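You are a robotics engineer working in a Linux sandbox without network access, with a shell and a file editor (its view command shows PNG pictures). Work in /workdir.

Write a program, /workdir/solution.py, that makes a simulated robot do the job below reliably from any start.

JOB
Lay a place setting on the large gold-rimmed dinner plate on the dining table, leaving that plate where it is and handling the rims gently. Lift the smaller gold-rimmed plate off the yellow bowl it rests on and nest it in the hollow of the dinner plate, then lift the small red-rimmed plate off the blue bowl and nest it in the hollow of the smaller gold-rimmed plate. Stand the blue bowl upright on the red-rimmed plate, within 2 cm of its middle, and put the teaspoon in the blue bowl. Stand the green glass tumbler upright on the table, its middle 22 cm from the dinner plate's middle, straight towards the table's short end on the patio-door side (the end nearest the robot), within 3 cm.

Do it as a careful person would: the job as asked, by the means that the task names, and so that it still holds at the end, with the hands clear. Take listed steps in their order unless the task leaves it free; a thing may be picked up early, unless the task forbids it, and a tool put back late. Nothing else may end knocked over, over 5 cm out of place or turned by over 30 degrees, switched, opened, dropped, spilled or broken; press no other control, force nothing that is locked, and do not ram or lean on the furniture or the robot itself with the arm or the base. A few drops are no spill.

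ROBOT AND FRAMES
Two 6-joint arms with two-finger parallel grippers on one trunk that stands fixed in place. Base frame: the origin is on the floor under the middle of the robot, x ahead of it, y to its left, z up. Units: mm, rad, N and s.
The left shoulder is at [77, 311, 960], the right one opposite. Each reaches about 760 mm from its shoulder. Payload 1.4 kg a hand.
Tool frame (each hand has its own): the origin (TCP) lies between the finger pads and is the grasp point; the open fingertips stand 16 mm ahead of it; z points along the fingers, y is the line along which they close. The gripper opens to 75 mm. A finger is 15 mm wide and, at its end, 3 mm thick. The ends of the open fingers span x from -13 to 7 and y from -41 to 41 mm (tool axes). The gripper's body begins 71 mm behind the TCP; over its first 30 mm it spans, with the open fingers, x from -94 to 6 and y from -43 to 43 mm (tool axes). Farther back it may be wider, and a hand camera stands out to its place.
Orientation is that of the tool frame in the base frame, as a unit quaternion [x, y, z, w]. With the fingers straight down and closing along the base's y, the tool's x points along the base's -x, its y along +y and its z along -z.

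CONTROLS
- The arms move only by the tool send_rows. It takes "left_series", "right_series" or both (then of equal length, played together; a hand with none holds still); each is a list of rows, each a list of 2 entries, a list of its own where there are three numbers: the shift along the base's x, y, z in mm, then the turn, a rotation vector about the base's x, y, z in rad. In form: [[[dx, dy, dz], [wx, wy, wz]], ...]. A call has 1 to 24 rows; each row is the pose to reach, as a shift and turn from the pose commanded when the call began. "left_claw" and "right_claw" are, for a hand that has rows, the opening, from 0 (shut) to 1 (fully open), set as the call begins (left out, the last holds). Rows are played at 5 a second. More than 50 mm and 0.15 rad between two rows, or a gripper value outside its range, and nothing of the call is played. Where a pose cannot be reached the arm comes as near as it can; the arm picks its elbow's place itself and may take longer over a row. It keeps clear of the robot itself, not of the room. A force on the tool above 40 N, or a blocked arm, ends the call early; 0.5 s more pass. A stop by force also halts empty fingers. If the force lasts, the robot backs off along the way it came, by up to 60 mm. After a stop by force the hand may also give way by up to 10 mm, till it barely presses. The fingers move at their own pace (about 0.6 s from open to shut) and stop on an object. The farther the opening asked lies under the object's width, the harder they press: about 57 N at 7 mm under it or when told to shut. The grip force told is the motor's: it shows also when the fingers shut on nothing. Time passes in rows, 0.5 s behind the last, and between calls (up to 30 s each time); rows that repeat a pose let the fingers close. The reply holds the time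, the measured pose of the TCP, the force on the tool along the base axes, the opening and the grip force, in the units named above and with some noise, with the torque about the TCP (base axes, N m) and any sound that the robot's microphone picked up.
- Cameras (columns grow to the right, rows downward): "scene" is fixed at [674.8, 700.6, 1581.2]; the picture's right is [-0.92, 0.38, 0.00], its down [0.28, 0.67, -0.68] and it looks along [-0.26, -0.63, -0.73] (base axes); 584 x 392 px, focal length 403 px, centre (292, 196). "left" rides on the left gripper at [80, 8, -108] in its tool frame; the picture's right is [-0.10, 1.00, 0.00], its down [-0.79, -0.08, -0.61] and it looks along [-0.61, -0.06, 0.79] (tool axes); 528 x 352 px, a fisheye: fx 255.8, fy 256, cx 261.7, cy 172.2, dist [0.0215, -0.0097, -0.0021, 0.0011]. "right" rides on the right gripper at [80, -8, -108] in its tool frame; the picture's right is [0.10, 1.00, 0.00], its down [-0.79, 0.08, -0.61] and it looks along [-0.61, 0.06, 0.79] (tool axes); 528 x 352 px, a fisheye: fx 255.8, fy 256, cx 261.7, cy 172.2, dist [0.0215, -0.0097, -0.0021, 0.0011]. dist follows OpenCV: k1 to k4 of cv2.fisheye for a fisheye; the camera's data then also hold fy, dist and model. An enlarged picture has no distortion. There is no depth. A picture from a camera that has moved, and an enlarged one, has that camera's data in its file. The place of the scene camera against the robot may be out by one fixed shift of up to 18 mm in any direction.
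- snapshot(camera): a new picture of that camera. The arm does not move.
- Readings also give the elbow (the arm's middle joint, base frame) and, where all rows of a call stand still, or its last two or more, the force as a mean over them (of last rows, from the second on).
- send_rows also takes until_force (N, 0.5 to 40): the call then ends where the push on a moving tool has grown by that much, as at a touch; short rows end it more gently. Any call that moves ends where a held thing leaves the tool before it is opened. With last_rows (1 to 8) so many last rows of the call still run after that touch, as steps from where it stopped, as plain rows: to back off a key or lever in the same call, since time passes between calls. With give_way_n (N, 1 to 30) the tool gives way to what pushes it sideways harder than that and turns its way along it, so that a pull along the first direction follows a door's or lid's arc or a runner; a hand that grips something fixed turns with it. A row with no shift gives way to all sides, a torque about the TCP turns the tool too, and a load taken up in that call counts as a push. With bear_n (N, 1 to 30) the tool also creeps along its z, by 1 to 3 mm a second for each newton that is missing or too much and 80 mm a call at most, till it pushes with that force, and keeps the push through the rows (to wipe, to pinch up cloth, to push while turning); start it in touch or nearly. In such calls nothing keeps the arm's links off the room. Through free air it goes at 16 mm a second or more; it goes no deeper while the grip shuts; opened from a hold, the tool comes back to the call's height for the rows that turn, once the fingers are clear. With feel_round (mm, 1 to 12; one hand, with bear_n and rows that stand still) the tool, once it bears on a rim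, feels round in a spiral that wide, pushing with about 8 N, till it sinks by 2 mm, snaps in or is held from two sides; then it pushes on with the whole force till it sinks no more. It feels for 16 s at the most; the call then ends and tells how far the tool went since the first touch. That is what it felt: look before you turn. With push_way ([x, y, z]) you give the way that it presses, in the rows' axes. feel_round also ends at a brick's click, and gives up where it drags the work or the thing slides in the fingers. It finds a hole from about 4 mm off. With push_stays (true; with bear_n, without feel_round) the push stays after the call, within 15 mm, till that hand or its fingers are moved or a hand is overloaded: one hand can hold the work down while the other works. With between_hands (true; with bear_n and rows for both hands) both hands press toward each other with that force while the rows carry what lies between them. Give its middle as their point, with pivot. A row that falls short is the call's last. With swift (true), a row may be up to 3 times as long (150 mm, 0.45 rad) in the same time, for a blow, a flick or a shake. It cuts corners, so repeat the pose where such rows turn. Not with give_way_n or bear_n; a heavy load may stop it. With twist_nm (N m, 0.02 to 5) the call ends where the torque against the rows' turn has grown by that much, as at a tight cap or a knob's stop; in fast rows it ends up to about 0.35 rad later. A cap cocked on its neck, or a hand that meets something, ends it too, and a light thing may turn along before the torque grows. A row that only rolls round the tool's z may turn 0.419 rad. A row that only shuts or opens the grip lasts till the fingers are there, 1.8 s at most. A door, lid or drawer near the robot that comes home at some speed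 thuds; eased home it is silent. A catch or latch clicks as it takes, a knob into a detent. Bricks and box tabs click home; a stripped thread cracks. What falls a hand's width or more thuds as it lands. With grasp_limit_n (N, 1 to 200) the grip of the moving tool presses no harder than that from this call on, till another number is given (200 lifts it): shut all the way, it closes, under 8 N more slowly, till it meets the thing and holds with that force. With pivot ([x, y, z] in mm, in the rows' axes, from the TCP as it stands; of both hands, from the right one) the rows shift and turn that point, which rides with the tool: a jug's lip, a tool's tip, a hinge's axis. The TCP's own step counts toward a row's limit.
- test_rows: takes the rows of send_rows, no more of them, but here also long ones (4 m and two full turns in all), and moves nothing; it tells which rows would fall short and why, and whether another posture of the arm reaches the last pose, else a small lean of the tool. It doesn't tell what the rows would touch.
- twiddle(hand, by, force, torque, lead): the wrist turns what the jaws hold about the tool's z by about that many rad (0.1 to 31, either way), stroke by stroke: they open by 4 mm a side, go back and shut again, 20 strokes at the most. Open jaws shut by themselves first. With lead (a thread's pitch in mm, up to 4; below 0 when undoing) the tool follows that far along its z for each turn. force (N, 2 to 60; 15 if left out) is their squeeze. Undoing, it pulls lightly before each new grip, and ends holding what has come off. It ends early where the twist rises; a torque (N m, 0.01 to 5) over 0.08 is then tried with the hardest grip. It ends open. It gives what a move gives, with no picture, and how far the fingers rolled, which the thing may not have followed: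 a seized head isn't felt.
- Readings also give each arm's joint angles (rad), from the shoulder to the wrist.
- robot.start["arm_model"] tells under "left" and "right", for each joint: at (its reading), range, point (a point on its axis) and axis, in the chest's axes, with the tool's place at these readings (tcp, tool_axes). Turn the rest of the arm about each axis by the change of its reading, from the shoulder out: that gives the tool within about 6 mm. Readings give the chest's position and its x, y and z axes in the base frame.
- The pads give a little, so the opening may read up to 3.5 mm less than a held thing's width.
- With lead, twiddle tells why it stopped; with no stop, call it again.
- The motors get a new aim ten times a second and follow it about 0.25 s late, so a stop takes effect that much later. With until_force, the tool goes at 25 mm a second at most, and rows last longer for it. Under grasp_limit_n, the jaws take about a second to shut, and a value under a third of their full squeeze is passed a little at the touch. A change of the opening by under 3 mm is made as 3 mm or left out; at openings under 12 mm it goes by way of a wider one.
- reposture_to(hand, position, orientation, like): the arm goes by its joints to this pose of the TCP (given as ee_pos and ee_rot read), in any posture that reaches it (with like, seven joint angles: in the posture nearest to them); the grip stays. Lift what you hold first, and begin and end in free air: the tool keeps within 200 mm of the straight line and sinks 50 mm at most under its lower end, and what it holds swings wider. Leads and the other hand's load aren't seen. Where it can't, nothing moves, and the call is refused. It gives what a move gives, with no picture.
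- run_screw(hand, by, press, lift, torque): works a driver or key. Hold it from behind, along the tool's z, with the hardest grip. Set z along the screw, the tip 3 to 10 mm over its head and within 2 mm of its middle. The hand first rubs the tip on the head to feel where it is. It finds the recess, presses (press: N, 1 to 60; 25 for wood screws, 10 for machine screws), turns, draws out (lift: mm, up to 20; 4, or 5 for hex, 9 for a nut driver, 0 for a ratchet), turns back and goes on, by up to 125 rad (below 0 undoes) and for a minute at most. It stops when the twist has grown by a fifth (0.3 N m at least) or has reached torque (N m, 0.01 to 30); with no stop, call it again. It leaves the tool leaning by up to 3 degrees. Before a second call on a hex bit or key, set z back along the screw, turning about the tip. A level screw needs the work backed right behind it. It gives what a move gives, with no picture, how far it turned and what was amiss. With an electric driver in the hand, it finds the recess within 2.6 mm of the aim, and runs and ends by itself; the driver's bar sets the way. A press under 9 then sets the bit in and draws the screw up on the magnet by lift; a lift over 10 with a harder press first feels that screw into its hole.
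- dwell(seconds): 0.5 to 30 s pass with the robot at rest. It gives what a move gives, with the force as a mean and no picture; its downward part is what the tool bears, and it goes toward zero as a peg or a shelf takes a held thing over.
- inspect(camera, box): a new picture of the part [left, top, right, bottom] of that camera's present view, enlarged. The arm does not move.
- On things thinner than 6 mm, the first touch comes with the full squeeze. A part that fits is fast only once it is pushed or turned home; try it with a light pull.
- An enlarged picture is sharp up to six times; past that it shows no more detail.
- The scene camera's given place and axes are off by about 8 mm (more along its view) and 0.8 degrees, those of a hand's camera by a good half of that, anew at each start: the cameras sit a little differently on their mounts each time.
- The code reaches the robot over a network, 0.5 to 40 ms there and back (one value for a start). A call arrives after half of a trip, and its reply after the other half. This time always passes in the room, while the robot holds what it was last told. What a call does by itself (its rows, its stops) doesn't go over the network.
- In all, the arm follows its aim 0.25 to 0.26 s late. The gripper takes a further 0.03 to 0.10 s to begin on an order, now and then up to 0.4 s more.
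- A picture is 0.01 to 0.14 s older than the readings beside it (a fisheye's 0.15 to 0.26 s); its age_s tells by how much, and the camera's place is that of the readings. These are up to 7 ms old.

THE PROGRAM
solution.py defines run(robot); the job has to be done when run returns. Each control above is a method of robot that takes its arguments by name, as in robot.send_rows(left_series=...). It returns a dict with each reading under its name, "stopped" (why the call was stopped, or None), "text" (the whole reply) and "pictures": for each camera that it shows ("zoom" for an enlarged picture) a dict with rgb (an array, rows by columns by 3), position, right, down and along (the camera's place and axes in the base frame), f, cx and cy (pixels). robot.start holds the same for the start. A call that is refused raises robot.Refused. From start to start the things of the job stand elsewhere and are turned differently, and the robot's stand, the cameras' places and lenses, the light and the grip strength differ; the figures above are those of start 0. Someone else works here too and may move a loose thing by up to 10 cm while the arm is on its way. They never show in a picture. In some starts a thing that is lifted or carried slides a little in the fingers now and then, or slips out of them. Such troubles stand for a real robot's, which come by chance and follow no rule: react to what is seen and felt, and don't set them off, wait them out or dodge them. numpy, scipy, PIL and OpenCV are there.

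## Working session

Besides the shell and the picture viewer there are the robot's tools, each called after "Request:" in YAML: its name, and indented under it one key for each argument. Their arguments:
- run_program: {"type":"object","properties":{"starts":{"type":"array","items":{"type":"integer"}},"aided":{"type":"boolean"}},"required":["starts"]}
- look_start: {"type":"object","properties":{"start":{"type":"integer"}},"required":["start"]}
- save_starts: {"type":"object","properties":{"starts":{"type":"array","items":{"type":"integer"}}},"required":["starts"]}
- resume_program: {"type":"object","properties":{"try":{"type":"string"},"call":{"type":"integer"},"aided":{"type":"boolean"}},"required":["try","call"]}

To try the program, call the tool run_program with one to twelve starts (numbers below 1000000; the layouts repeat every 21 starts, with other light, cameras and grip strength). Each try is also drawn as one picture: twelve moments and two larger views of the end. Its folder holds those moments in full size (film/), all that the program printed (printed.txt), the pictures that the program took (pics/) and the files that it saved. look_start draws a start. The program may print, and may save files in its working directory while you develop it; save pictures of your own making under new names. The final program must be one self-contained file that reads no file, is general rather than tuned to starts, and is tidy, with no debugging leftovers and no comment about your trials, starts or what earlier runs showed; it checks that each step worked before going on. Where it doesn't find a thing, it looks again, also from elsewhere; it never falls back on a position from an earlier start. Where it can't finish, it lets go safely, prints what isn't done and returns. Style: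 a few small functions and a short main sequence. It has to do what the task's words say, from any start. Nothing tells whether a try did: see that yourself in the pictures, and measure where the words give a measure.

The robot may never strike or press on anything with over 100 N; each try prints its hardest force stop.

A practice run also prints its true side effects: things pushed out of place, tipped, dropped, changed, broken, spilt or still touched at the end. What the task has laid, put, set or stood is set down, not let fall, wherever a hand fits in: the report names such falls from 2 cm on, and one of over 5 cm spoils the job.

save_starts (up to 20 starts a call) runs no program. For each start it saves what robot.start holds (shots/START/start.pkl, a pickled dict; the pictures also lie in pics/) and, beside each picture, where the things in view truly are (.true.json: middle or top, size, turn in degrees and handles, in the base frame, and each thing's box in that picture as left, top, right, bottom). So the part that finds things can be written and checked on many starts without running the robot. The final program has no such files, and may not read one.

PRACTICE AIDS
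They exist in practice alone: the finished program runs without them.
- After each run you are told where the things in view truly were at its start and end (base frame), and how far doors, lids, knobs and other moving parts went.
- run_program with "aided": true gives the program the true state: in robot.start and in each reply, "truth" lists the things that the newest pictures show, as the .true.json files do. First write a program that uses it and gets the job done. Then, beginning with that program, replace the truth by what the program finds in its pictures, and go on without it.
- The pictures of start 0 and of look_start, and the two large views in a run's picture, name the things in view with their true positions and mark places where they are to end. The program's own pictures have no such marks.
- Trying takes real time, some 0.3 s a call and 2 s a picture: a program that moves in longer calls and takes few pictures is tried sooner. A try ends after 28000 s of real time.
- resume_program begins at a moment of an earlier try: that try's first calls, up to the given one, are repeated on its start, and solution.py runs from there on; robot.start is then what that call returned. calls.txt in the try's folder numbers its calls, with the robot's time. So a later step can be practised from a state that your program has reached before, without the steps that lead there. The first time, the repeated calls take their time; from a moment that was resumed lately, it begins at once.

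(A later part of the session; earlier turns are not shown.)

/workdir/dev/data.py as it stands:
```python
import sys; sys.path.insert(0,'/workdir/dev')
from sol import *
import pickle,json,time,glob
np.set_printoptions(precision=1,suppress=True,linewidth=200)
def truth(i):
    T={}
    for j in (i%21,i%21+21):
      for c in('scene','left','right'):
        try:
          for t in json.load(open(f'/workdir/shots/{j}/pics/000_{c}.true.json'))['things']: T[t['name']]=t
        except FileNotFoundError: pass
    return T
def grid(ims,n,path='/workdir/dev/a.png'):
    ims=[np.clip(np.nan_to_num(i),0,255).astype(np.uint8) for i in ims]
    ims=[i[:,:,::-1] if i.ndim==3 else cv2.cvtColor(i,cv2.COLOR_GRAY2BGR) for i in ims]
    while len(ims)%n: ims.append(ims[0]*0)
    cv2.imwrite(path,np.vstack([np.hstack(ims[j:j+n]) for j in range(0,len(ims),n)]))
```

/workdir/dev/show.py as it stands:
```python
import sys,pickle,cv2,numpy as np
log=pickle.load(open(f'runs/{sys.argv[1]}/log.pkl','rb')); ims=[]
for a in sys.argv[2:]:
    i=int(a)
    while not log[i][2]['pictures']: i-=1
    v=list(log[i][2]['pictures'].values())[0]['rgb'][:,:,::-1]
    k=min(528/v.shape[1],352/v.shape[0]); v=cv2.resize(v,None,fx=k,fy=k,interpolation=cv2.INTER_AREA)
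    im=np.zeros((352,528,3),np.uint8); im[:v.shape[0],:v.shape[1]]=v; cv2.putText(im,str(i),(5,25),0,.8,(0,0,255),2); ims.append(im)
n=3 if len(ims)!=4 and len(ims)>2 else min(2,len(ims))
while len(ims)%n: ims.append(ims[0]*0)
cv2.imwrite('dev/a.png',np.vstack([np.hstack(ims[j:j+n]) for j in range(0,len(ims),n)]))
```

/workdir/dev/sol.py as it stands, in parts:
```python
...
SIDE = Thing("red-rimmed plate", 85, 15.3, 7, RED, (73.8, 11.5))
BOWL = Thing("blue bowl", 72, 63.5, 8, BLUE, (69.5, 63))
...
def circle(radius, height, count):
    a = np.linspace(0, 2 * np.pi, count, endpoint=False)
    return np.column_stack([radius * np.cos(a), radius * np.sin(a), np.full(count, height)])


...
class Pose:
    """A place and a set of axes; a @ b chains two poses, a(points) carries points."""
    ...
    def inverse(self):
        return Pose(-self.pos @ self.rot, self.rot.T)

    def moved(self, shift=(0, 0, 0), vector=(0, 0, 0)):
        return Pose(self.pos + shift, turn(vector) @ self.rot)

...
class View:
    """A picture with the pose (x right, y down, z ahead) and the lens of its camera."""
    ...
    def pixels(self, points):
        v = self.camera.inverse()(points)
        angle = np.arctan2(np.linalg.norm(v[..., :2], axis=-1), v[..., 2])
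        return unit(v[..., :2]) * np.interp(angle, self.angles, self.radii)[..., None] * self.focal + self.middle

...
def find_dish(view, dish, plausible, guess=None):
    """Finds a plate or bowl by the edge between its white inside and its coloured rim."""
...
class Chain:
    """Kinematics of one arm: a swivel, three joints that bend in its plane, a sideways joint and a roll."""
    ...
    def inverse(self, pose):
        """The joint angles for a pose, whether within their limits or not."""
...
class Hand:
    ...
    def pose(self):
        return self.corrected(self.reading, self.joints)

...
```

View /workdir/runs/007_start2/film.png

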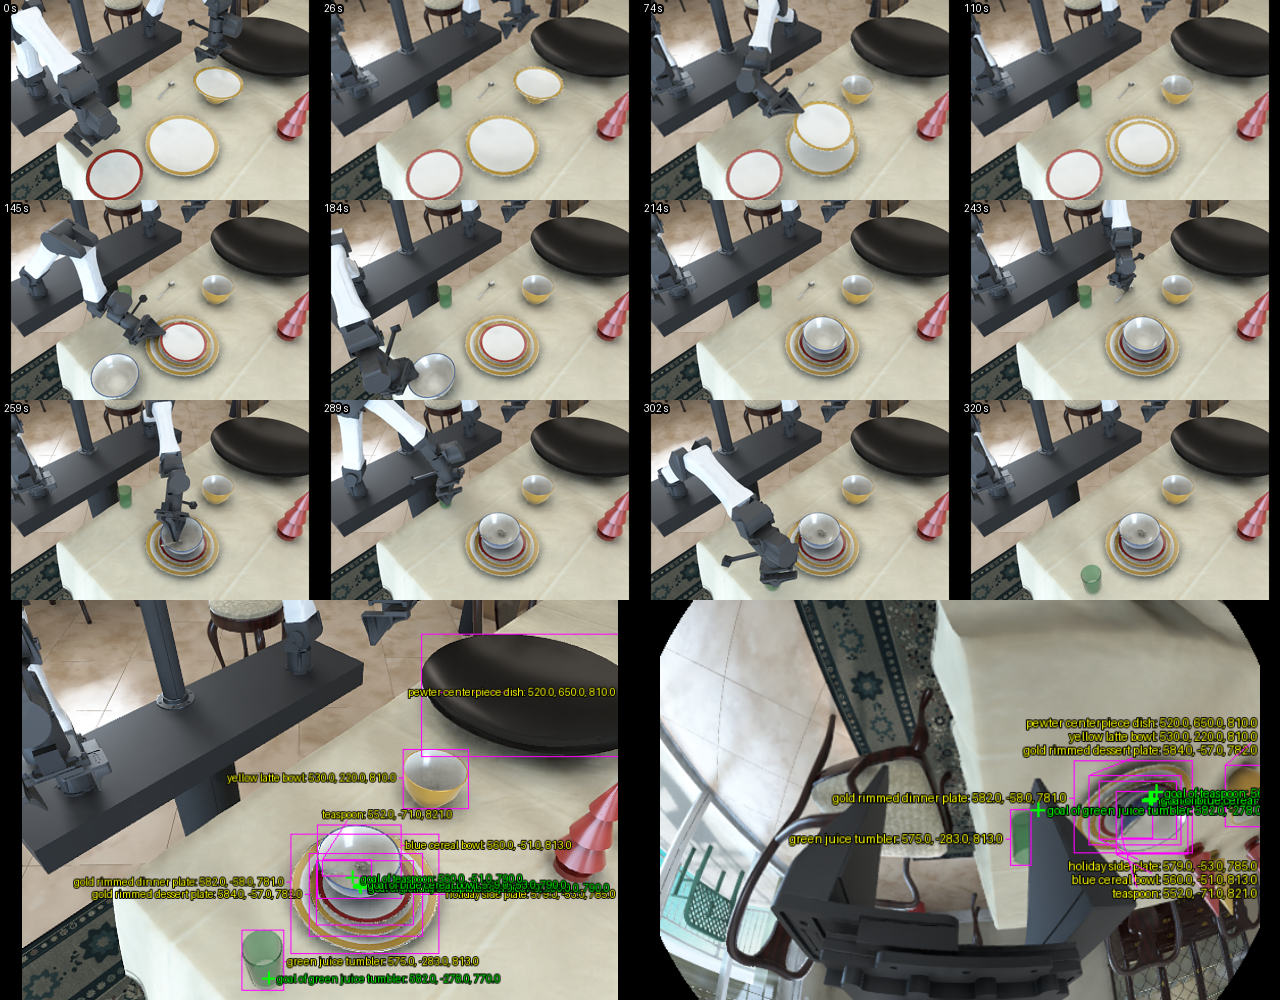

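```bash
cd /workdir; grep -v '^....        ' runs/007_start2/dbg.txt | cut -c1-230
```

```text
  6     spot dinner plate [583.8 -40.4 784.8]/[ 0.2 -0.5] 1.00
  7     spot dinner plate [583.7 -40.1 784.5]/[ 0.2 -0.4] 1.00
  8     spot smaller gold-rimmed plate [534.3 237.6 852.1]/[-0.2  0.4] 1.00
  9     spot smaller gold-rimmed plate [533.7 238.7 850.8]/[-0.  0.] 1.00
 10     spot red-rimmed plate [ 530.6 -292.1  828.8]/[-0.1  0.5] 1.00
 11     spot red-rimmed plate [ 530.1 -291.9  827.8]/[-0.2  0.5] 1.00
 12     spot green tumbler [283.5 -41.8 768.2]/[ 0. -0.] 0.82
 13     spot green tumbler [285.  -41.8 769. ]/[-0.  0.] 0.85
 15 mount left [-0.6 -4.8  0.2] 1.00
 16     spot dinner plate [583.7 -40.2 770.1]/[-0.  0.] 1.00
 16     learn left miss [ 2.2  9.3 15.4] [-1.2 -2.1] seen 0.77 sd [1.4 1.4 1.4] chi 0.74
 17     spot smaller gold-rimmed plate [533.8 238.6 850.8]/[-0.  0.] 1.00
 17     learn left miss [9.8 1.4 0.6] [0.2 0.1] seen 0.88 sd [1.  0.7 1. ] chi 0.75
 17 sight left [ 2.5 20.8  2.3] [-2.2  0.7  1.7] [1.  1.4 1.4 0.3 0.2 0.3]
 19 mount left [-0.5 -4.8  0.1] 0.97
 20     spot dinner plate [583.7 -40.2 770.2]/[-0.1  0. ] 1.00
 20     learn left miss [-4.3 -3.2 -0.8] [0.4 0.2] seen 0.91 sd [1.2 1.  1.1] chi 2.36
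 21     spot smaller gold-rimmed plate [533.7 238.7 850.8]/[-0.  0.] 1.00
 21     learn left miss [ 1.8 -0.4  0.3] [ 0.1 -0. ] seen 1.00 sd [0.9 0.7 0.9] chi 0.73
 21 sight left [ 1.1 18.7  2.6] [-2.   0.8  2.3] [0.8 1.1 1.  0.2 0.2 0.2]
 25 mount right [-1.9 -3.2 -2. ] 0.94
 26     spot dinner plate [583.6 -40.1 769.9]/[-0.  0.] 1.00
 26     learn right miss [-10.3  24.7  -3.7] [-1.3  0.2] seen 0.80 sd [2.3 1.2 2.1] chi 0.95
 27     spot red-rimmed plate [ 530.6 -292.1  828.7]/[-0.3  0.6] 1.00
 27     learn right miss [ 8.5 -2.7  2.5] [-0.1 -0.1] seen 0.84 sd [1.5 0.8 1.6] chi 1.45
 27 sight right [ 0.  14.8  2.4] [ 0.7  0.8 -3.8] [1.  1.7 1.9 0.3 0.2 0.3]
 29 mount right [-1.9 -3.2 -2.1] 0.98
 30     spot dinner plate [583.6 -40.1 769.9]/[-0. -0.] 1.00
 30     learn right miss [ 0.7 -0.6 -2.8] [-0.1  0. ] seen 0.94 sd [1.1 0.9 1.1] chi 0.84
 31     spot red-rimmed plate [ 530.4 -292.   828.2]/[-0.2  0.6] 1.00
 31     learn right miss [ 0.3 -0.9  2.4] [-0.3 -0. ] seen 0.77 sd [1.  0.8 1.1] chi 2.34
 31 sight right [ 0.6 14.3  1.7] [ 0.9  1.  -4.1] [0.9 1.2 1.1 0.2 0.2 0.2]
 34     spot dinner plate [583.6 -40.1 769.9]/[-0. -0.] 1.00
 35     spot smaller gold-rimmed plate [533.8 238.6 850.9]/[-0.  0.] 1.00
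 35 plan smaller gold-rimmed plate 3.87 grasp [-36.  29. 134. -46. -44.  70.] [ 0.9  0.2 -0.3] end [-57.  69.  49.  23. -57.  43.] [ 0.9  0.2 -0.4] [533.8 238.6 885.9]
 40     spot dinner plate [583.6 -40.1 769.9]/[-0.  0.] 1.00
 40     learn left miss [-0.3 -0.7  7. ] [-0.5 -0.3] seen 0.58 sd [3.  2.1 1.4] chi 2.14
 41     spot smaller gold-rimmed plate [533.7 238.7 850.8]/[0. 0.] 1.00
 41     learn left miss [-2.   0.5  2.8] [0.3 0.1] seen 0.80 sd [1.3 0.7 0.9] chi 2.00
 41 sight left [-0.5 18.7  7.7] [-2.2  0.7  2.1] [1.1 1.1 0.9 0.3 0.2 0.3]
 42     spot smaller gold-rimmed plate [533.7 238.7 850.8]/[-0.  0.] 1.00
 46 at dessert [([530.0, 220.0, 859.0], 0, -180.0)] tip [455.9 224.6 858.3] pitch 18.02 w 19.90 F [-2.   0.5  2.5]
 48 shut dessert [([531.0, 216.0, 863.0], 4, 179.0)] tip [458.  222.7 861. ] pitch 17.16 w 2.90 F [-1.4  0.2  1.3]
 52 lift dessert [([531.0, 216.0, 894.0], 4, 178.0)] tip [458.3 222.8 894.7] pitch 17.85 w 2.90 F [ 2.3 -0.6 -6. ]
 53     spot smaller gold-rimmed plate [535.  234.8 885.5]/[-0.5 -4.2] 0.96
 53 held [535.4 235.2 887.1]/[-0.2  0.4] [535.  234.8 885.5]/[-0.5 -4.2]
 57 over dessert [([582.0, -59.0, 886.0], 7, 179.0)] tip [509.5 -53.5 905.7] pitch 25.97 w 2.90 F [-5.9 12.  -3.4]
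 58     spot smaller gold-rimmed plate [582.7 -41.5 877.7]/[7.  1.1] 0.97
 58 held [584.1 -41.7 885.6]/[6.8 1.5] [582.7 -41.5 877.7]/[7.  1.1]
 63 low dessert [([583.0, -58.0, 810.0], 6, 179.0)] tip [510.5 -51.8 829.1] pitch 24.99 w 2.90 F [-2.3  3.  -4.6]
 64     spot smaller gold-rimmed plate [583.7 -39.9 801.5]/[6.1 0.6] 0.97
 64 held [584.2 -39.6 802.4]/[6.1 0.5] [583.7 -39.9 801.5]/[6.1 0.6]
 68 touch dessert [([584.0, -58.0, 788.0], 6, 179.0)] tip [512.1 -52.4 806.6] pitch 24.69 w 2.90 F [-2.9  6.3 -0.9]
 70 open dessert [([586.0, -59.0, 790.0], 8, 180.0)] tip [515.5 -53.  816.3] pitch 22.87 w 13.00 F [-1.8  3.1 -0.9]
 73 flat dessert [([584.0, -58.0, 784.0], 2, 178.0)] tip [508.9 -52.2 801.1] pitch 29.02 w 13.00 F [-3.   3.9  1.2]
 76 out dessert [([584.0, -57.0, 782.0], 0, 177.0)] tip [478.3 -56.1 807.2] pitch 28.86 w 12.70 F [ 1.9 -3.3 -2.4]
 82     spot smaller gold-rimmed plate [585.7 -38.8 774.3]/[0. 0.] 1.00
 82 RESULT smaller gold-rimmed plate [ 2.   1.3 -2.6]
 83     spot smaller gold-rimmed plate [585.6 -38.7 774.2]/[0. 0.] 1.00
 84     spot red-rimmed plate [ 530.2 -291.8  827.8]/[-0.1  0.5] 1.00
 84 plan red-rimmed plate 3.99 grasp [-27.  38. 134. -57. -45.  75.] [ 0.9  0.3 -0.3] end [ 21.  45. 120. -50.   0.  95.] [ 0.9  0.3 -0.4] [ 530.2 -291.8  862.8]
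 89     spot dinner plate [583.6 -40.1 769.9]/[ 0. -0.] 1.00
 90     spot red-rimmed plate [ 530.1 -291.8  827.7]/[-0.1  0.5] 1.00
 90     learn right miss [ 1.  11.6 -0.4] [ 0.8 -0.6] seen 0.74 sd [2.1 0.9 1. ] chi 13.81
 90 sight right [ 0.6 23.1  1.2] [ 0.8  0.2 -3.6] [1.5 1.4 1.1 0.4 0.4 0.4]
 91     spot red-rimmed plate [ 530.2 -291.8  827.8]/[-0.1  0.5] 1.00
 95 at side [([530.0, -309.0, 834.0], 0, -180.0)] tip [ 463.5 -315.7  836.9] pitch 18.09 w 17.80 F [-3.   0.6  3.7]
 97 shut side [([529.0, -310.0, 835.0], 2, -180.0)] tip [ 465.  -315.6  839.2] pitch 17.61 w 2.40 F [-2.1  0.4  1.1]
100 lift side [([526.0, -311.0, 860.0], 1, 179.0)] tip [ 462.3 -317.   867.8] pitch 18.91 w 2.40 F [-1.2  0.5 -0.7]
101     spot red-rimmed plate [ 526.2 -293.2  853.5]/[-0.  -0.9] 0.97
101 held [ 529.2 -293.2  857.5]/[0.8 0.4] [ 526.2 -293.2  853.5]/[-0.  -0.9]
105 over side [([585.0, -62.0, 860.0], 9, 179.0)] tip [524.5 -61.2 881.2] pitch 27.48 w 2.40 F [-6.1 -2.9  1.1]
106     spot red-rimmed plate [585.8 -45.7 854. ]/[7.6 4.3] 0.96
106 held [585.7 -38.7 856.9]/[7.6 3.2] [585.8 -45.7 854. ]/[7.6 4.3]
109 low side [([588.0, -54.0, 817.0], 6, 180.0)] tip [525.4 -53.8 834.9] pitch 24.60 w 2.40 F [ 1.5 -0.2  1.7]
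110     spot red-rimmed plate [589.9 -37.7 811.9]/[5.4 1.9] 0.96
110 held [587.7 -37.  810.8]/[5.4 2. ] [589.9 -37.7 811.9]/[5.4 1.9]
114 touch side [([584.0, -54.0, 791.0], 5, 180.0)] tip [522.4 -53.9 807.5] pitch 24.52 w 2.40 F [-4.6 -1.9  3.2]
116 open side [([585.0, -53.0, 789.0], 4, 180.0)] tip [524.4 -53.4 808.7] pitch 24.39 w 12.50 F [-2.  -0.3 -0.9]
119 flat side [([584.0, -53.0, 785.0], 0, 180.0)] tip [521.  -55.1 800.4] pitch 28.58 w 12.50 F [-0.6 -0.4 -1.9]
121 out side [([584.0, -54.0, 785.0], 0, 180.0)] tip [492.  -64.7 812.5] pitch 28.72 w 12.50 F [ 0.9  0.5 -2.9]
126     spot red-rimmed plate [586.7 -36.7 779.3]/[ 0. -0.] 1.00
126 RESULT red-rimmed plate [ 1.1  2.1 -1.9]
127     spot red-rimmed plate [586.7 -36.7 779.4]/[ 0. -0.] 1.00
128     spot blue bowl [ 527.7 -291.   766.8]/[-0.1  0.3] 1.00
128 plan blue bowl 4.32 grasp [-19.  36.  85.  45. -20.  37.] [ 0.3  0.3 -0.9] end [ 15.  43.  70.  45. -10.  70.] [ 0.3  0.3 -0.9] [ 527.7 -291.   821.4]
132     spot red-rimmed plate [586.7 -36.7 779.3]/[ 0. -0.] 1.00
132     learn right miss [-11.   -2.3   2.6] [ 0.1 -0.1] seen 0.50 sd [22.5 18.3 14.2] chi 3.04
133     spot dinner plate [583.7 -40.1 770. ]/[0. 0.] 1.00
133     learn right miss [-59.8 -36.1  39.8] [0.2 4.7] seen 0.41 sd [17.2 11.4 10.6] chi 42.70
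133 sight right [-2.4 22.9 -0.7] [ 1.  -0.2 -4.2] [2.9 2.3 2.4 0.4 0.3 0.5]
134     spot blue bowl [ 527.7 -291.   766.8]/[-0.1  0.3] 1.00
141 at blue [([530.0, -311.0, 802.0], 1, 179.0)] tip [ 479.6 -325.1  801. ] pitch 66.15 w 25.20 F [ 2.9 -0.2 -1.2]
143 shut blue [([527.0, -315.0, 806.0], 7, 178.0)] tip [ 477.8 -327.   800.2] pitch 66.46 w 9.40 F [ 3.2 -0.1 -0.6]
147 lift blue [([522.0, -301.0, 841.0], 6, -162.0)] tip [ 480.2 -330.5  863.1] pitch 66.27 w 2.40 F [-1.   0.6 -3.8]
148     spot blue bowl [ 521.7 -279.   807.8]/[-1.9 -5.9] 0.94
148 held [ 527.6 -291.3  822.3]/[-0.   0.5] [ 521.7 -279.   807.8]/[-1.9 -5.9]
152 over blue [([586.0, -64.0, 851.0], 2, -162.0)] tip [544.1 -85.3 881.3] pitch 72.03 w 2.40 F [-8.1 -2.9 -3.8]
153     spot blue bowl [586.6 -46.3 817.5]/[0.1 2.4] 0.79
153 held [583.2 -41.2 818.4]/[0.3 1.4] [586.6 -46.3 817.5]/[0.1 2.4]
155     spot blue bowl [588.6 -40.7 801.6]/[-0.3  1.2] 0.79
155 held [588.3 -39.9 802.2]/[-0.3  1.1] [588.6 -40.7 801.6]/[-0.3  1.2]
156 low blue [([587.0, -59.0, 835.0], 1, -162.0)] tip [545.3 -80.3 864.6] pitch 71.04 w 2.40 F [3.  0.6 0.1]
160 touch blue [([585.0, -55.0, 818.0], 0, -162.0)] tip [543.6 -78.9 846.9] pitch 70.54 w 2.40 F [-5.8 -0.4 -0.7]
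162 open blue [([585.0, -55.0, 813.0], 0, -162.0)] tip [548.  -73.8 849.7] pitch 68.91 w 20.40 F [-1.7 -0.9 -0.6]
164 out blue [([585.0, -55.0, 813.0], 0, -162.0)] tip [529.8 -84.5 909.8] pitch 68.87 w 20.40 F [ 5.1  1.6 -1.1]
168     spot blue bowl [585.3 -35.3 779.1]/[-0.1  0.1] 0.95
168 RESULT blue bowl [-1.4  1.4 -7.2]
169     spot blue bowl [585.2 -35.1 779. ]/[-0.   0.1] 0.94
170     spot teaspoon [348.2 135.9 770. ]/[0. 0.] 0.64
171     spot teaspoon [345.8 136.7 770. ]/[0. 0.] 0.77
171 plan teaspoon 34.78 grasp [-33.  30. 100.  45.   7.  45.] [ 0.  -0.2 -1. ] end [-34.  60.  48.  25.  18.  39.] [ 0.4 -0.7 -0.6] [345.8 136.7 899.6]
175     spot red-rimmed plate [587.  -37.  779.7]/[-0.1  0.2] 0.57
175     learn left miss [-98.1  26.7  43. ] [ 1.2 11. ] seen 0.38 sd [56.8 38.7 23.2] chi 98.74
176     spot dinner plate [583.6 -40.  769.9]/[ 0. -0.] 0.82
176     learn left miss [10.7 -4.1 -0.4] [-3.3  1.2] seen 0.33 sd [1.6 1.5 1.1] chi 35.98
176 sight left [ 7.6 18.3  5.1] [-2.5  2.6  1.8] [1.8 1.9 2.  0.4 0.3 0.4]
176     spot teaspoon [351. 135. 770.]/[0. 0.] 0.69
183 at spoon [([345.0, 115.0, 773.0], 0, 100.0)] tip [349.2 142.6 775.3] pitch 80.45 w 28.10 F [ 1.1 -0.5 16.1]
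185 shut spoon [([353.0, 93.0, 774.0], 2, 99.0)] tip [356.5 134.8 775.3] pitch 78.78 w 7.00 F [-0.3  0.9 15.4]
188 lift spoon [([345.0, 97.0, 898.0], 0, 98.0)] tip [350.4 139.6 901.2] pitch 80.07 w 7.00 F [-0.5  0.2 -3.4]
191 over spoon [([572.0, -104.0, 913.0], 42, 90.0)] tip [583.3 -69.  901.2] pitch 38.51 w 7.00 F [-8.1  4.9 -1.6]
194 low spoon [([573.0, -108.0, 848.0], 43, 90.0)] tip [585.  -72.2 836. ] pitch 38.01 w 7.00 F [-3.6  2.7  1.2]
200 touch spoon [([576.0, -104.0, 830.0], 43, 90.0)] tip [586.7 -70.2 817.6] pitch 38.03 w 7.00 F [ 2.  -1.1  3.2]
202 open spoon [([574.0, -78.0, 821.0], 34, 104.0)] tip [585.9 -68.8 816.2] pitch 38.40 w 19.90 F [0.7 0.1 1.8]
204 out spoon [([555.0, -73.0, 821.0], 33, 94.0)] tip [550.2 -18.8 836.7] pitch 41.07 w 19.90 F [ 6.  -4.5 -1.1]
209     spot dinner plate [583.6 -40.  769.9]/[ 0. -0.] 0.77
210     spot green tumbler [285.3 -42.  769.4]/[-0.  0.] 0.84
210 plan green tumbler 3.50 grasp [ 46.  13. 113.  33.   2.  10.] [ 0.3  0.2 -0.9] end [  1.  57.  40.  66. -12. -34.] [ 0.3  0.2 -0.9] [285.3 -42.  804.9]
214     spot red-rimmed plate [581.7 -36.7 780. ]/[0. 0.] 0.61
214     learn right miss [ 64.2  28.8 -14.2] [6.1 2.9] seen 0.53 sd [2.5 0.8 1.4] chi 301.07
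215     spot dinner plate [583.6 -40.1 769.9]/[-0. -0.] 0.77
215     learn right miss [  7.  -16.6   2.1] [-0.9 -0.5] seen 0.69 sd [1.5 0.9 1. ] chi 17.40
215 sight right [ 2.2 14.7  0.7] [ 1.5  1.  -3.5] [1.4 2.9 1.9 0.3 0.3 0.5]
215     spot green tumbler [291.8 -35.2 767.6]/[-0.  0.] 0.68
220 at tumbler [([286.0, -63.0, 813.0], 1, 25.0)] tip [296.4 -30.  810.1] pitch 69.92 w 74.90 F [0.  0.5 0.3]
222 shut tumbler [([284.0, -62.0, 813.0], 1, 24.0)] tip [296.4 -30.2 809.9] pitch 69.84 w 52.10 F [-0.6 -0.7  0.8]
225 lift tumbler [([285.0, -64.0, 850.0], 1, 24.0)] tip [297.8 -33.  847.5] pitch 70.36 w 52.10 F [-0.9  0.3 -3.3]
229 over tumbler [([574.0, -281.0, 851.0], 2, 20.0)] tip [ 588.2 -256.   845.9] pitch 69.93 w 51.40 F [-7.4  0.7 -2.3]
231 low tumbler [([574.0, -283.0, 834.0], 2, 20.0)] tip [ 588.1 -255.7  829. ] pitch 69.99 w 51.40 F [10.3 -0.9 -0.8]
238 touch tumbler [([574.0, -284.0, 814.0], 1, 20.0)] tip [ 588.  -255.9  807.9] pitch 70.41 w 51.40 F [-10.8   0.3  -2.1]
240 open tumbler [([575.0, -283.0, 813.0], 0, 20.0)] tip [ 589.3 -256.4  809.1] pitch 70.35 w 74.90 F [-5.8 -1.  -0.5]
242 out tumbler [([575.0, -283.0, 813.0], 0, 20.0)] tip [ 571.6 -268.4  864.4] pitch 71.07 w 74.90 F [-5.8  1.2 -3.9]
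245     spot green tumbler [ 577.8 -267.6  778.9]/[ 0.1 -0.1] 0.96
245 RESULT green tumbler [-5.8 -7.6  9. ]
```

```bash
cd /workdir; python3 dev/show.py 007_start2 88 128 131 148 157 174 195 208 213
```

```text
(no output)
```

View /workdir/dev/a.png

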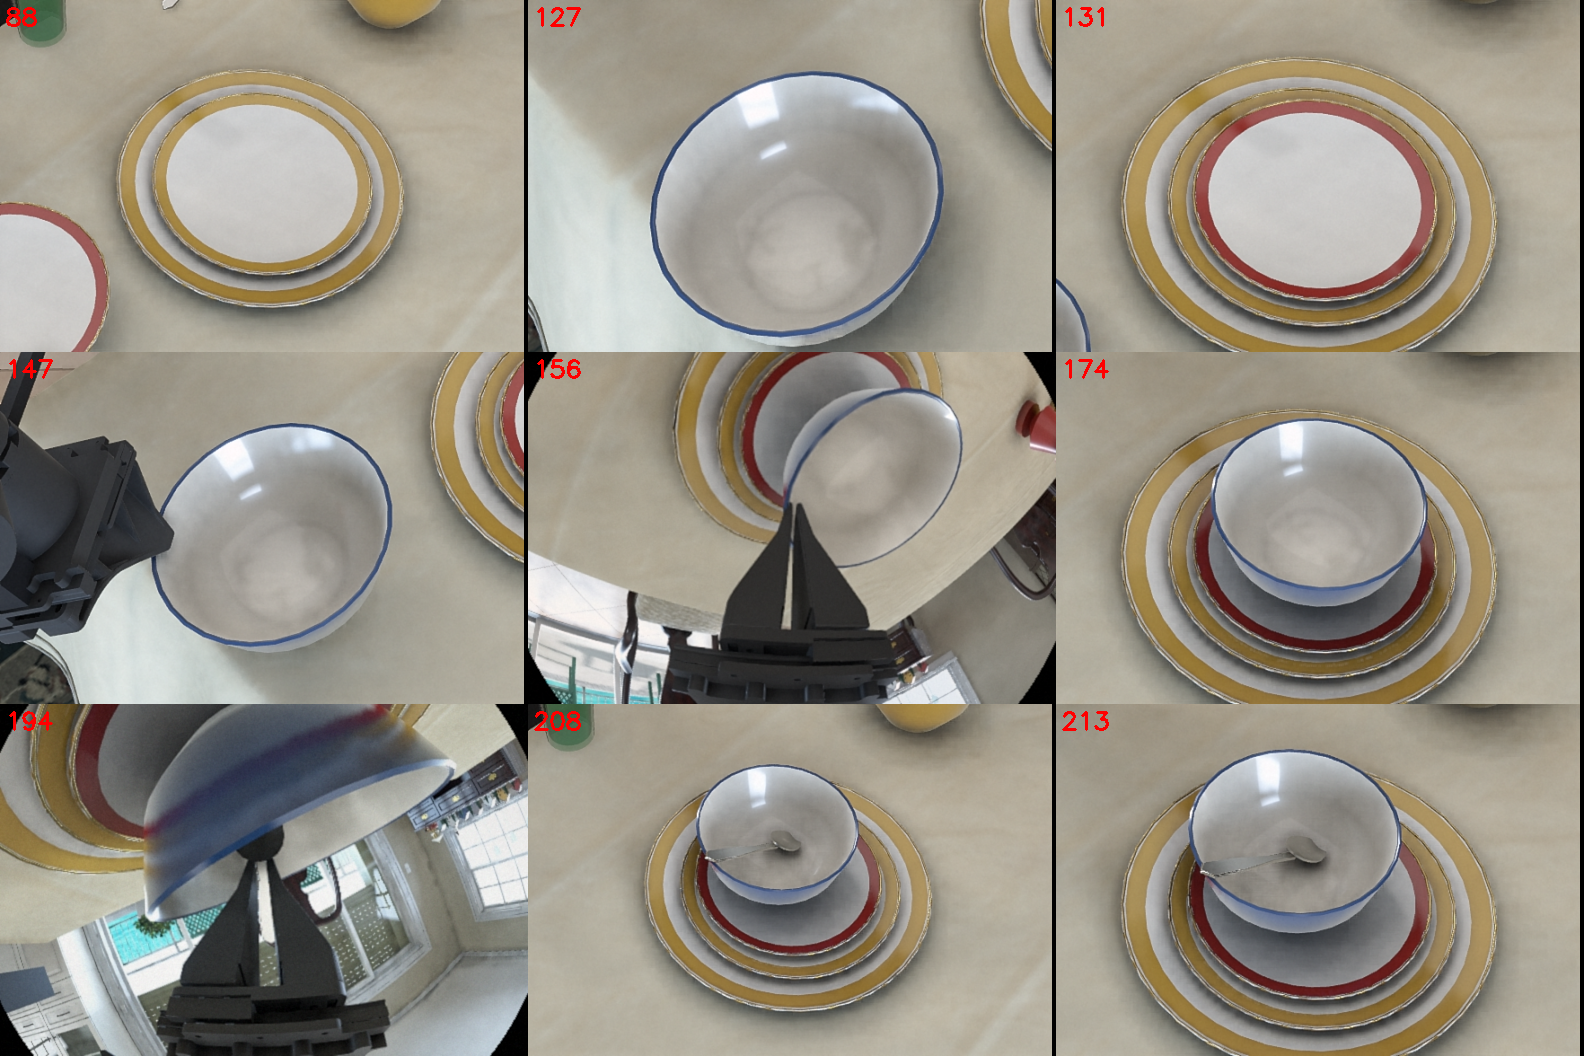

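```bash
cd /workdir; cat > dev/trace.py <<'E'
import sys,pickle,numpy as np
log=pickle.load(open(f'runs/{sys.argv[1]}/log.pkl','rb')); last={}
a,b=(int(sys.argv[2]),int(sys.argv[3])) if len(sys.argv)>3 else (1,9999)
for i,(n,k,r) in enumerate(log):
    o=[]
    for t in r.get('truth') or []:
        if 'centre' not in t: continue
        v=[int(x) for x in (*t['centre'],t.get('tilt',0),t['yaw'])]; nm=t['name'].split()[-2][:6] if ' ' in t['name'] else 'spoon'
        if nm in last and max(abs(x-y) for x,y in zip(v[:4],last[nm][:4]))>1: o.append(f'{nm} {v}'); last[nm]=v
        last.setdefault(nm,v)
    if o and a<=i<=b: print(i,'; '.join(o))
E
python3 dev/trace.py 007_start2 128 215; awk '$1>=133 && $1<=147 || $1>=176 && $1<=205' runs/007_start2/dbg.txt | grep ' go '
```

```text
141 cereal [527, -315, 806, 7, 178]
143 cereal [512, -304, 821, 5, -162]
144 cereal [519, -304, 836, 5, -162]
145 cereal [522, -301, 841, 6, -162]
148 cereal [534, -310, 865, 1, -161]
149 cereal [531, -310, 858, 1, -161]
150 cereal [586, -64, 851, 2, -162]
153 cereal [588, -59, 835, 1, -162]
157 cereal [584, -55, 828, 0, -161]
158 cereal [585, -55, 818, 0, -162]
160 cereal [585, -55, 813, 0, -162]
183 spoon [353, 93, 774, 2, 99]
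185 spoon [338, 102, 871, 2, 98]
186 spoon [345, 97, 898, 0, 98]
188 spoon [343, 98, 901, 0, 99]
189 spoon [572, -104, 913, 42, 90]
191 spoon [575, -108, 855, 43, 89]
192 spoon [573, -108, 848, 43, 90]
195 spoon [573, -107, 845, 43, 90]
196 spoon [577, -108, 842, 44, 89]
197 cereal [583, -60, 817, 7, -159]; spoon [577, -105, 832, 43, 90]
198 spoon [576, -104, 830, 43, 90]
200 cereal [577, -55, 813, 0, -152]; spoon [574, -78, 822, 34, 104]
202 side [579, -53, 785, 0, 177]; cereal [561, -52, 813, 0, -161]; spoon [555, -73, 821, 33, 94]
204 spoon [552, -71, 821, 33, 84]
135         go [-1.2  1.5 -0.6] [-0.4  0.2  0.2] [-7.1  2.4 -0.3] 37.20 None
136         go [-0.6 -0.3  0.6] [-0.2 -0.2  0. ] [-3.   0.9 -0.6] 25.20 None
137         go [-2.5  4.  -7.3] [0.2 0.8 0.2] [ 0.3 -0.8  3. ] 25.20 None
138         go [-3.   3.4 -6.2] [0.1 0.7 0.6] [-3.4 -2.2  6.4] 25.20 None
139         go [-0.5 -7.   7. ] [-0.4 -0.2 -0.6] [-0.1 -0.3  1.5] 25.20 None
140         go [ 0.7 -5.1  6.5] [-0.5 -0.5 -0.4] [ 2.9 -0.2 -1.2] 25.20 None
144         go [ 9.4  2.7 16.9] [ 0.8 -3.3  0.4] [-0.1  0.9 -5.5] 2.40 None
145         go [3.4 2.6 2.8] [ 1.2 -0.9  0.1] [ 0.7 -0.4 -4.1] 2.40 None
146         go [ 0.2  0.  -1.1] [ 0.2 -0.   0.1] [-1.   0.6 -3.8] 2.40 None
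177         go [-2.8  2.8 -3.1] [0.7 0.2 0.5] [-1.4  0.3  1. ] 43.00 None
178         go [0.2 0.5 0.7] [0.3 0.2 0. ] [0.1 0.3 1.2] 28.10 None
179         go [ 1.2 -1.9 -4.7] [-0.2 -0.4  0.2] [-1.6  3.   6.3] 28.10 None
180         go [ 1.1 -1.7 -4.5] [-0.6 -0.5 -0. ] [-4.4  3.7  9.1] 28.10 None
181         go [ 1.1 -1.4 -4.1] [-0.7 -0.5 -0.2] [ 0.3  2.1 14.4] 28.10 None
182         go [ 1.  -1.5 -4.1] [-0.5  0.1 -0.5] [ 1.1 -0.5 16.1] 28.10 None
186         go [ 6.4 -4.7 26.6] [-0.8 -1.4  0.4] [ 0.8  0.2 -3.3] 7.00 None
187         go [-0.4  1.4 -0.4] [-0.  -0.3  0.5] [-0.5  0.2 -3.4] 7.00 None
189         go [-2.5  1.2 -3.5] [0.3 0.2 0.1] [ 5.8 -3.   0.4] 7.00 None
190         go [ 1.9 -1.6 -4.3] [-0.4  0.2 -0.2] [-8.1  4.9 -1.6] 7.00 None
192         go [-1.6  2.3 -5.2] [0.3 0.7 0.2] [-0.2 -0.4  1.6] 7.00 None
193         go [0.1 1.4 1. ] [ 0.4 -0.   0.2] [-3.6  2.7  1.2] 7.00 None
196         go [ 0.6  1.4 -0.6] [ 0.1 -0.2  0.2] [-7.1  5.1  0.7] 7.00 None
197         go [ -3.5   1.9 -10. ] [ 1.   1.2 -0.1] [-0.2  0.1  2. ] 7.00 None
198         go [-2.1  0.3 -0.4] [ 0.4  0.2 -0.2] [-0.3  0.2  0.7] 7.00 None
199         go [-1.5 -0.5  1.4] [ 0.2  0.2 -0.1] [ 2.  -1.1  3.2] 7.00 None
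203         go [ 6.1 -3.3 22.4] [-1.9 -2.   0.1] [ 6.  -4.5 -1.1] 19.90 None
```

```bash
cd /workdir; cat > dev/lag.py <<'E'
from data import *
log=pickle.load(open(f'runs/{sys.argv[1]}/log.pkl','rb')); side=sys.argv[2]; a,b=int(sys.argv[3]),int(sys.argv[4])
st=log[0][2]; ch=Chain(st,side)
rd=lambda r:Pose(r[side+'_ee_pos'],Rotation.from_quat(r[side+'_ee_rot']).as_matrix())
cmd=rd(st); q0=ch.inverse(cmd); c0=q0
np.set_printoptions(precision=2,formatter={'float':lambda x:'%6.2f'%x})
for i,(n,k,r) in enumerate(log):
    if n=='send_rows' and side+'_series' in k:
        s=k[side+'_series'][-1]; cmd=cmd.moved(*s); q=ch.inverse(rd(r)); c=ch.inverse(cmd)
        if a<=i<=b: print(i,'dq',np.degrees(q-q0),'lag',np.degrees(c-q),(cmd.pos-rd(r).pos).round().astype(int))
        q0=q
E
python3 dev/lag.py 007_start2 right 84 165
```

```text
84 dq [ -5.34   8.66  12.88 -38.84 -16.77  22.67] lag [ -0.03  -0.04   0.70  -0.50  -0.30   0.57] [-1  2 -3]
85 dq [ -4.91   9.05  13.65 -40.00 -16.52  23.49] lag [ -0.29   0.51   0.46  -0.66  -0.51   0.66] [-1  0 -3]
86 dq [ -5.58  10.01  13.24 -39.73 -17.08  23.61] lag [ -0.12   0.56   0.29  -0.98  -0.35   0.79] [-1  0 -1]
91 dq [  0.10  20.93  -0.85 -19.90   0.44   0.04] lag [  0.21   0.94  -0.48  -1.02   0.43   0.41] [ 3 -1 -2]
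92 dq [  0.24   0.38  -0.55  -0.56   0.94  -0.08] lag [  0.29   0.80  -0.51  -0.56   0.26   0.10] [ 2  0 -2]
93 dq [  5.49   5.06  -5.27  -2.14   4.52   2.94] lag [  0.17   0.79  -0.45  -0.60   0.30   0.42] [ 2  0 -2]
95 dq [  0.10  -0.04  -0.13  -0.53  -0.06   0.27] lag [  0.07   0.83  -0.33  -0.07   0.36   0.15] [ 1 -1 -4]
97 dq [ -0.03  -8.11   0.94  11.21   0.98  -0.04] lag [ -0.07  -1.06  -0.00  -1.95  -0.51   0.40] [ 3 -1 12]
98 dq [ -0.21  -1.76   0.23  -0.83  -0.41  -0.06] lag [  0.01  -1.07  -0.14  -2.97  -0.95   0.80] [ 4 -1 16]
101 dq [  0.43  -2.99  -0.28   3.25   0.62  -0.97] lag [  0.27  -1.11  -0.79  -2.03  -0.83   0.33] [ 7  0 16]
102 dq [ 47.65  -0.58 -13.16  13.86  44.11  16.14] lag [  0.49  -0.13  -1.71  -2.03   0.42   0.88] [11  7 20]
103 dq [  1.21   1.29  -1.43   0.22   1.49   4.06] lag [  0.27  -0.26  -1.13  -3.72   0.11   0.92] [11  6 24]
106 dq [  0.43  12.67   0.22 -15.96   0.01   1.46] lag [  0.45  -0.46  -0.39  -3.69   0.01   0.90] [ 6  7 21]
107 dq [  0.26   0.03   0.48  -0.33  -0.18  -0.00] lag [  0.31  -0.58  -0.07  -3.48  -0.12   0.89] [ 5  5 20]
110 dq [  0.21   5.58   0.17  -5.46   0.01   0.05] lag [  0.20  -0.06  -0.45  -3.51  -0.02   0.80] [ 7  5 17]
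111 dq [  0.01   0.31  -0.05  -0.45   0.08   0.04] lag [  0.07   0.21  -0.89  -3.05   0.01   0.68] [ 9  4 15]
112 dq [ -0.09   0.42  -0.45  -0.16  -0.01   0.00] lag [  0.03   0.05  -0.86  -2.43   0.04   0.56] [ 8  3 14]
114 dq [ -0.05   0.00  -0.43   0.30  -0.06   0.07] lag [  0.08   0.04  -0.43  -2.72   0.10   0.50] [ 6  3 13]
116 dq [ -0.01  -1.04  -0.28   4.37  -0.05  -0.05] lag [  0.08  -0.82  -0.48  -0.26   0.19   0.43] [ 5  2 11]
117 dq [ -0.05  -0.69  -0.36   2.18  -0.01   0.15] lag [  0.14  -0.84  -0.39   0.10   0.29   0.22] [4 2 9]
119 dq [  0.24  -5.49   8.04  -2.40   0.15  -0.11] lag [  0.09  -0.94   0.09  -0.00   0.36   0.17] [2 0 7]
121 dq [ -0.04 -13.87   2.20  10.72  -0.05  -0.10] lag [  0.17  -0.83   0.48   0.45   0.46   0.29] [-2 -1  2]
122 dq [-12.61 -12.89  -8.77  39.83   0.03 -30.47] lag [ -0.18  -0.98  -0.57   0.81  -0.11  -0.17] [ 2 -1  8]
123 dq [-12.94 -13.19 -10.98  41.35  -0.79 -31.14] lag [ -0.35  -0.50  -0.51   0.35  -0.40  -0.29] [ 1 -1  5]
124 dq [-13.67 -13.15 -10.04  40.21  -0.96 -31.48] lag [  0.04  -0.01  -0.76   0.45  -0.27  -0.20] [1 0 3]
128 dq [ -2.00  21.35  -8.20 -13.98  -9.81  15.77] lag [ -0.22   0.46  -0.33  -0.69  -0.47   0.26] [ 4 -1  0]
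129 dq [ -2.41  22.38  -7.59 -16.75 -10.15  16.66] lag [ -0.26   0.76  -0.67   0.05  -0.52   0.36] [ 2 -1 -1]
134 dq [  1.02   3.52  -0.08  -3.44  -0.06   1.92] lag [  0.05   0.55  -0.39   0.05  -0.04   0.36] [ 1  0 -2]
135 dq [  0.33   0.13  -0.05   0.24   0.35   0.07] lag [  0.03   0.22  -0.03  -0.22   0.05   0.27] [ 1  0 -1]
136 dq [  1.49   4.15   0.61  -6.39   0.38   1.69] lag [  0.48   0.88   0.64  -0.85   0.23   0.52] [-2  4 -9]
137 dq [  0.09   0.08   0.18  -0.35   0.10   0.57] lag [  0.83   1.48   1.13  -1.17   0.27   0.22] [ -5   7 -15]
138 dq [  1.19   1.46   0.94  -1.37  -0.18  -0.02] lag [ -0.00   0.65   0.67  -0.12   0.48  -0.05] [-5  0 -8]
139 dq [ -0.33  -0.01  -0.11   0.43  -0.09  -0.11] lag [ -0.53  -0.26   0.43   0.48   0.79  -0.24] [-5 -5 -1]
141 dq [ -0.25   0.03   0.04   0.27   0.16  -0.12] lag [ -0.28  -0.29   0.39   0.21   0.63  -0.12] [-3 -3 -1]
143 dq [ -0.36  -4.36  -4.98  11.33   2.04  -0.15] lag [ -0.19  -1.94  -0.34  -0.31  -1.28  -0.03] [ 6  0 16]
144 dq [  0.11  -1.70  -0.45  -0.19  -0.49  -0.07] lag [ -0.22  -1.73  -0.71  -0.75  -2.68   0.26] [10  2 19]
145 dq [  0.04  -0.14  -0.26  -0.23  -1.19   0.29] lag [ -0.27  -1.50  -0.67  -0.98  -2.89   0.25] [10  2 18]
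148 dq [  1.86  -0.14  -7.90   6.81   5.16   0.11] lag [  0.06  -1.12  -0.06  -0.97  -1.24   0.20] [ 6  2 10]
149 dq [  0.48  -0.02   0.73  -0.03   1.63   0.34] lag [ -0.03  -1.02   0.39  -1.29  -1.20   0.29] [5 2 7]
150 dq [ 32.66  13.03 -20.07   3.02  10.09  31.66] lag [  0.03  -0.59  -0.21  -1.85  -0.68   0.29] [8 5 9]
153 dq [  0.10   0.42   3.54  -4.76  -1.08   0.51] lag [ -0.07  -0.74   0.65  -2.61  -1.70   0.69] [7 6 8]
157 dq [ -0.11  -0.08   2.07  -2.03  -1.24   0.10] lag [ -0.04  -0.57   0.08  -2.24  -1.64   0.99] [8 7 9]
158 dq [ -0.10   0.42   1.80  -2.41   0.07   0.57] lag [  0.08  -0.14  -0.47  -1.94  -1.67   0.63] [8 8 8]
160 dq [  0.03   0.03  -0.05  -1.38  -1.08   0.20] lag [  0.05  -0.17  -0.43  -0.56  -0.59   0.44] [4 3 5]
162 dq [ -0.80  -7.56  -0.98   8.68  -0.59  -0.17] lag [ -0.12  -1.03  -0.32   0.15  -0.37  -0.30] [ 1  0 11]
164 dq [-11.02 -17.18  11.81   8.29   1.24 -23.16] lag [ -0.00  -1.19   0.70   0.07   0.15  -0.28] [-4 -1  4]
165 dq [-10.79 -18.79  15.15   6.83   2.69 -23.21] lag [ -0.01  -0.34  -0.17   0.61  -0.02  -0.07] [-2  0  2]
```

```bash
cd /workdir; python3 dev/show.py 007_start2 38 87 130 173 212 244
```

```text
(no output)
```

View /workdir/dev/a.png

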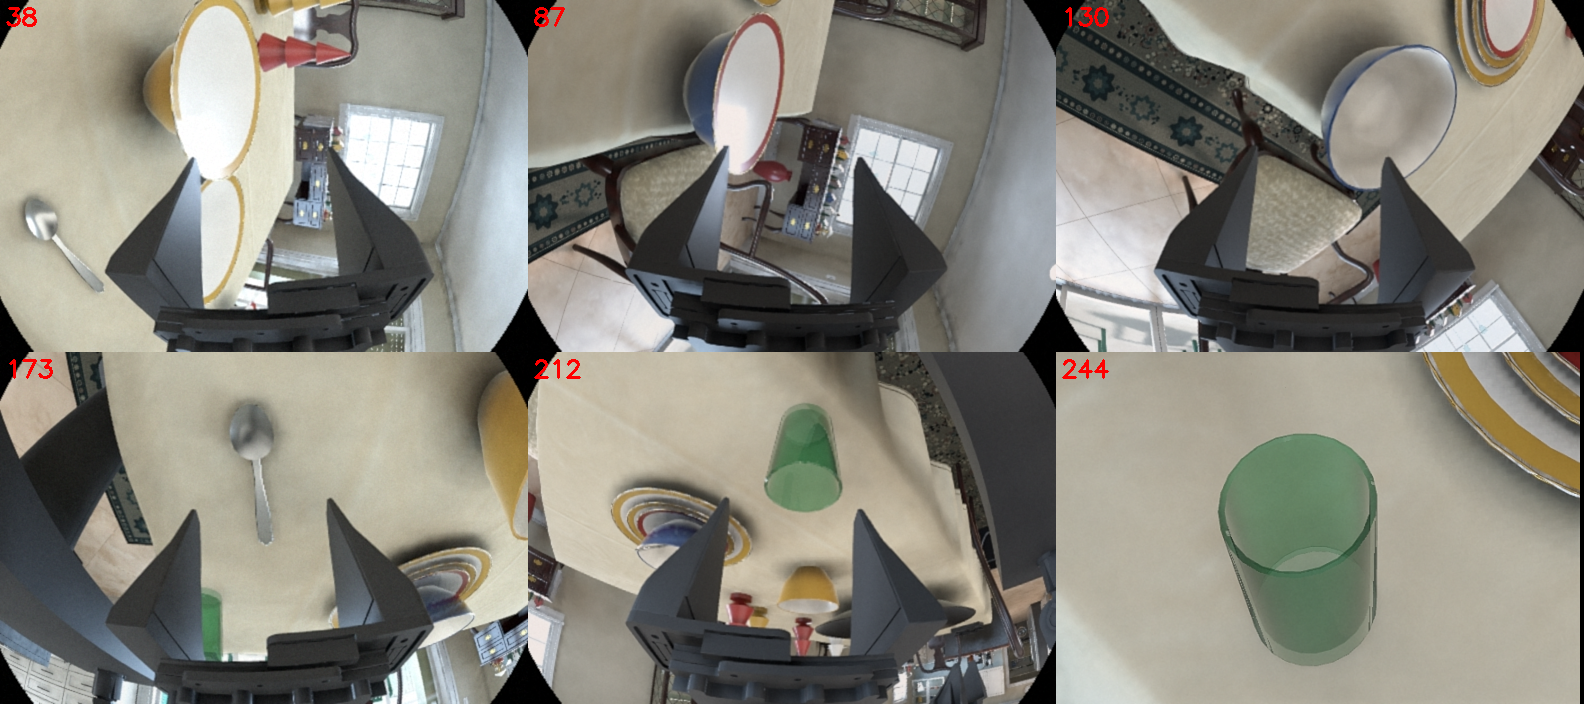

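```bash
cd /workdir; cat > dev/t14.py <<'E'
from data import *
log=pickle.load(open('runs/007_start2/log.pkl','rb'))
ims=[]
prof=[(72,63),(68,51),(64,40),(58,28),(50,18),(40,9),(30,4),(30,0)]
for i,dish,dz in ((87,SIDE,-56),(28,SIDE,-56),(174,BOWL,0),(130,BOWL,0)):
    while not log[i][2]['pictures']: i-=1
    v=View(list(log[i][2]['pictures'].values())[0])
    f=find_dish(v,dish,lambda p:740<p.pos[2]<860)
    print(i,f.pose.pos,f.seen)
    P=f.pose@Pose([0,0,dz])
    c=v.pixels(P([0,0,30])); s=np.abs(v.pixels(P(circle(95,40,20)))-c).max(); k=380/s
    im=cv2.warpAffine(v.rgb,np.array([[k,0,380-k*c[0]],[0,k,380-k*c[1]]]),(760,760),flags=cv2.INTER_CUBIC)
    for r,z in prof:
        for p in (v.pixels(P(circle(r,z,90)))-c)*k+380: cv2.circle(im,tuple(int(x) for x in p),1,(255,0,0),-1)
    ims.append(im)
grid(ims,2)
E
python3 dev/t14.py
```

```text
87 [ 528.9 -317.5  830.6] 0.7416666666666667
28 [ 521.4 -304.4  821.2] 0.7666666666666667
174 [585.4 -35.4 793.6] 0.9583333333333334
130 [ 544.8 -321.4  771.9] 0.6166666666666667
```

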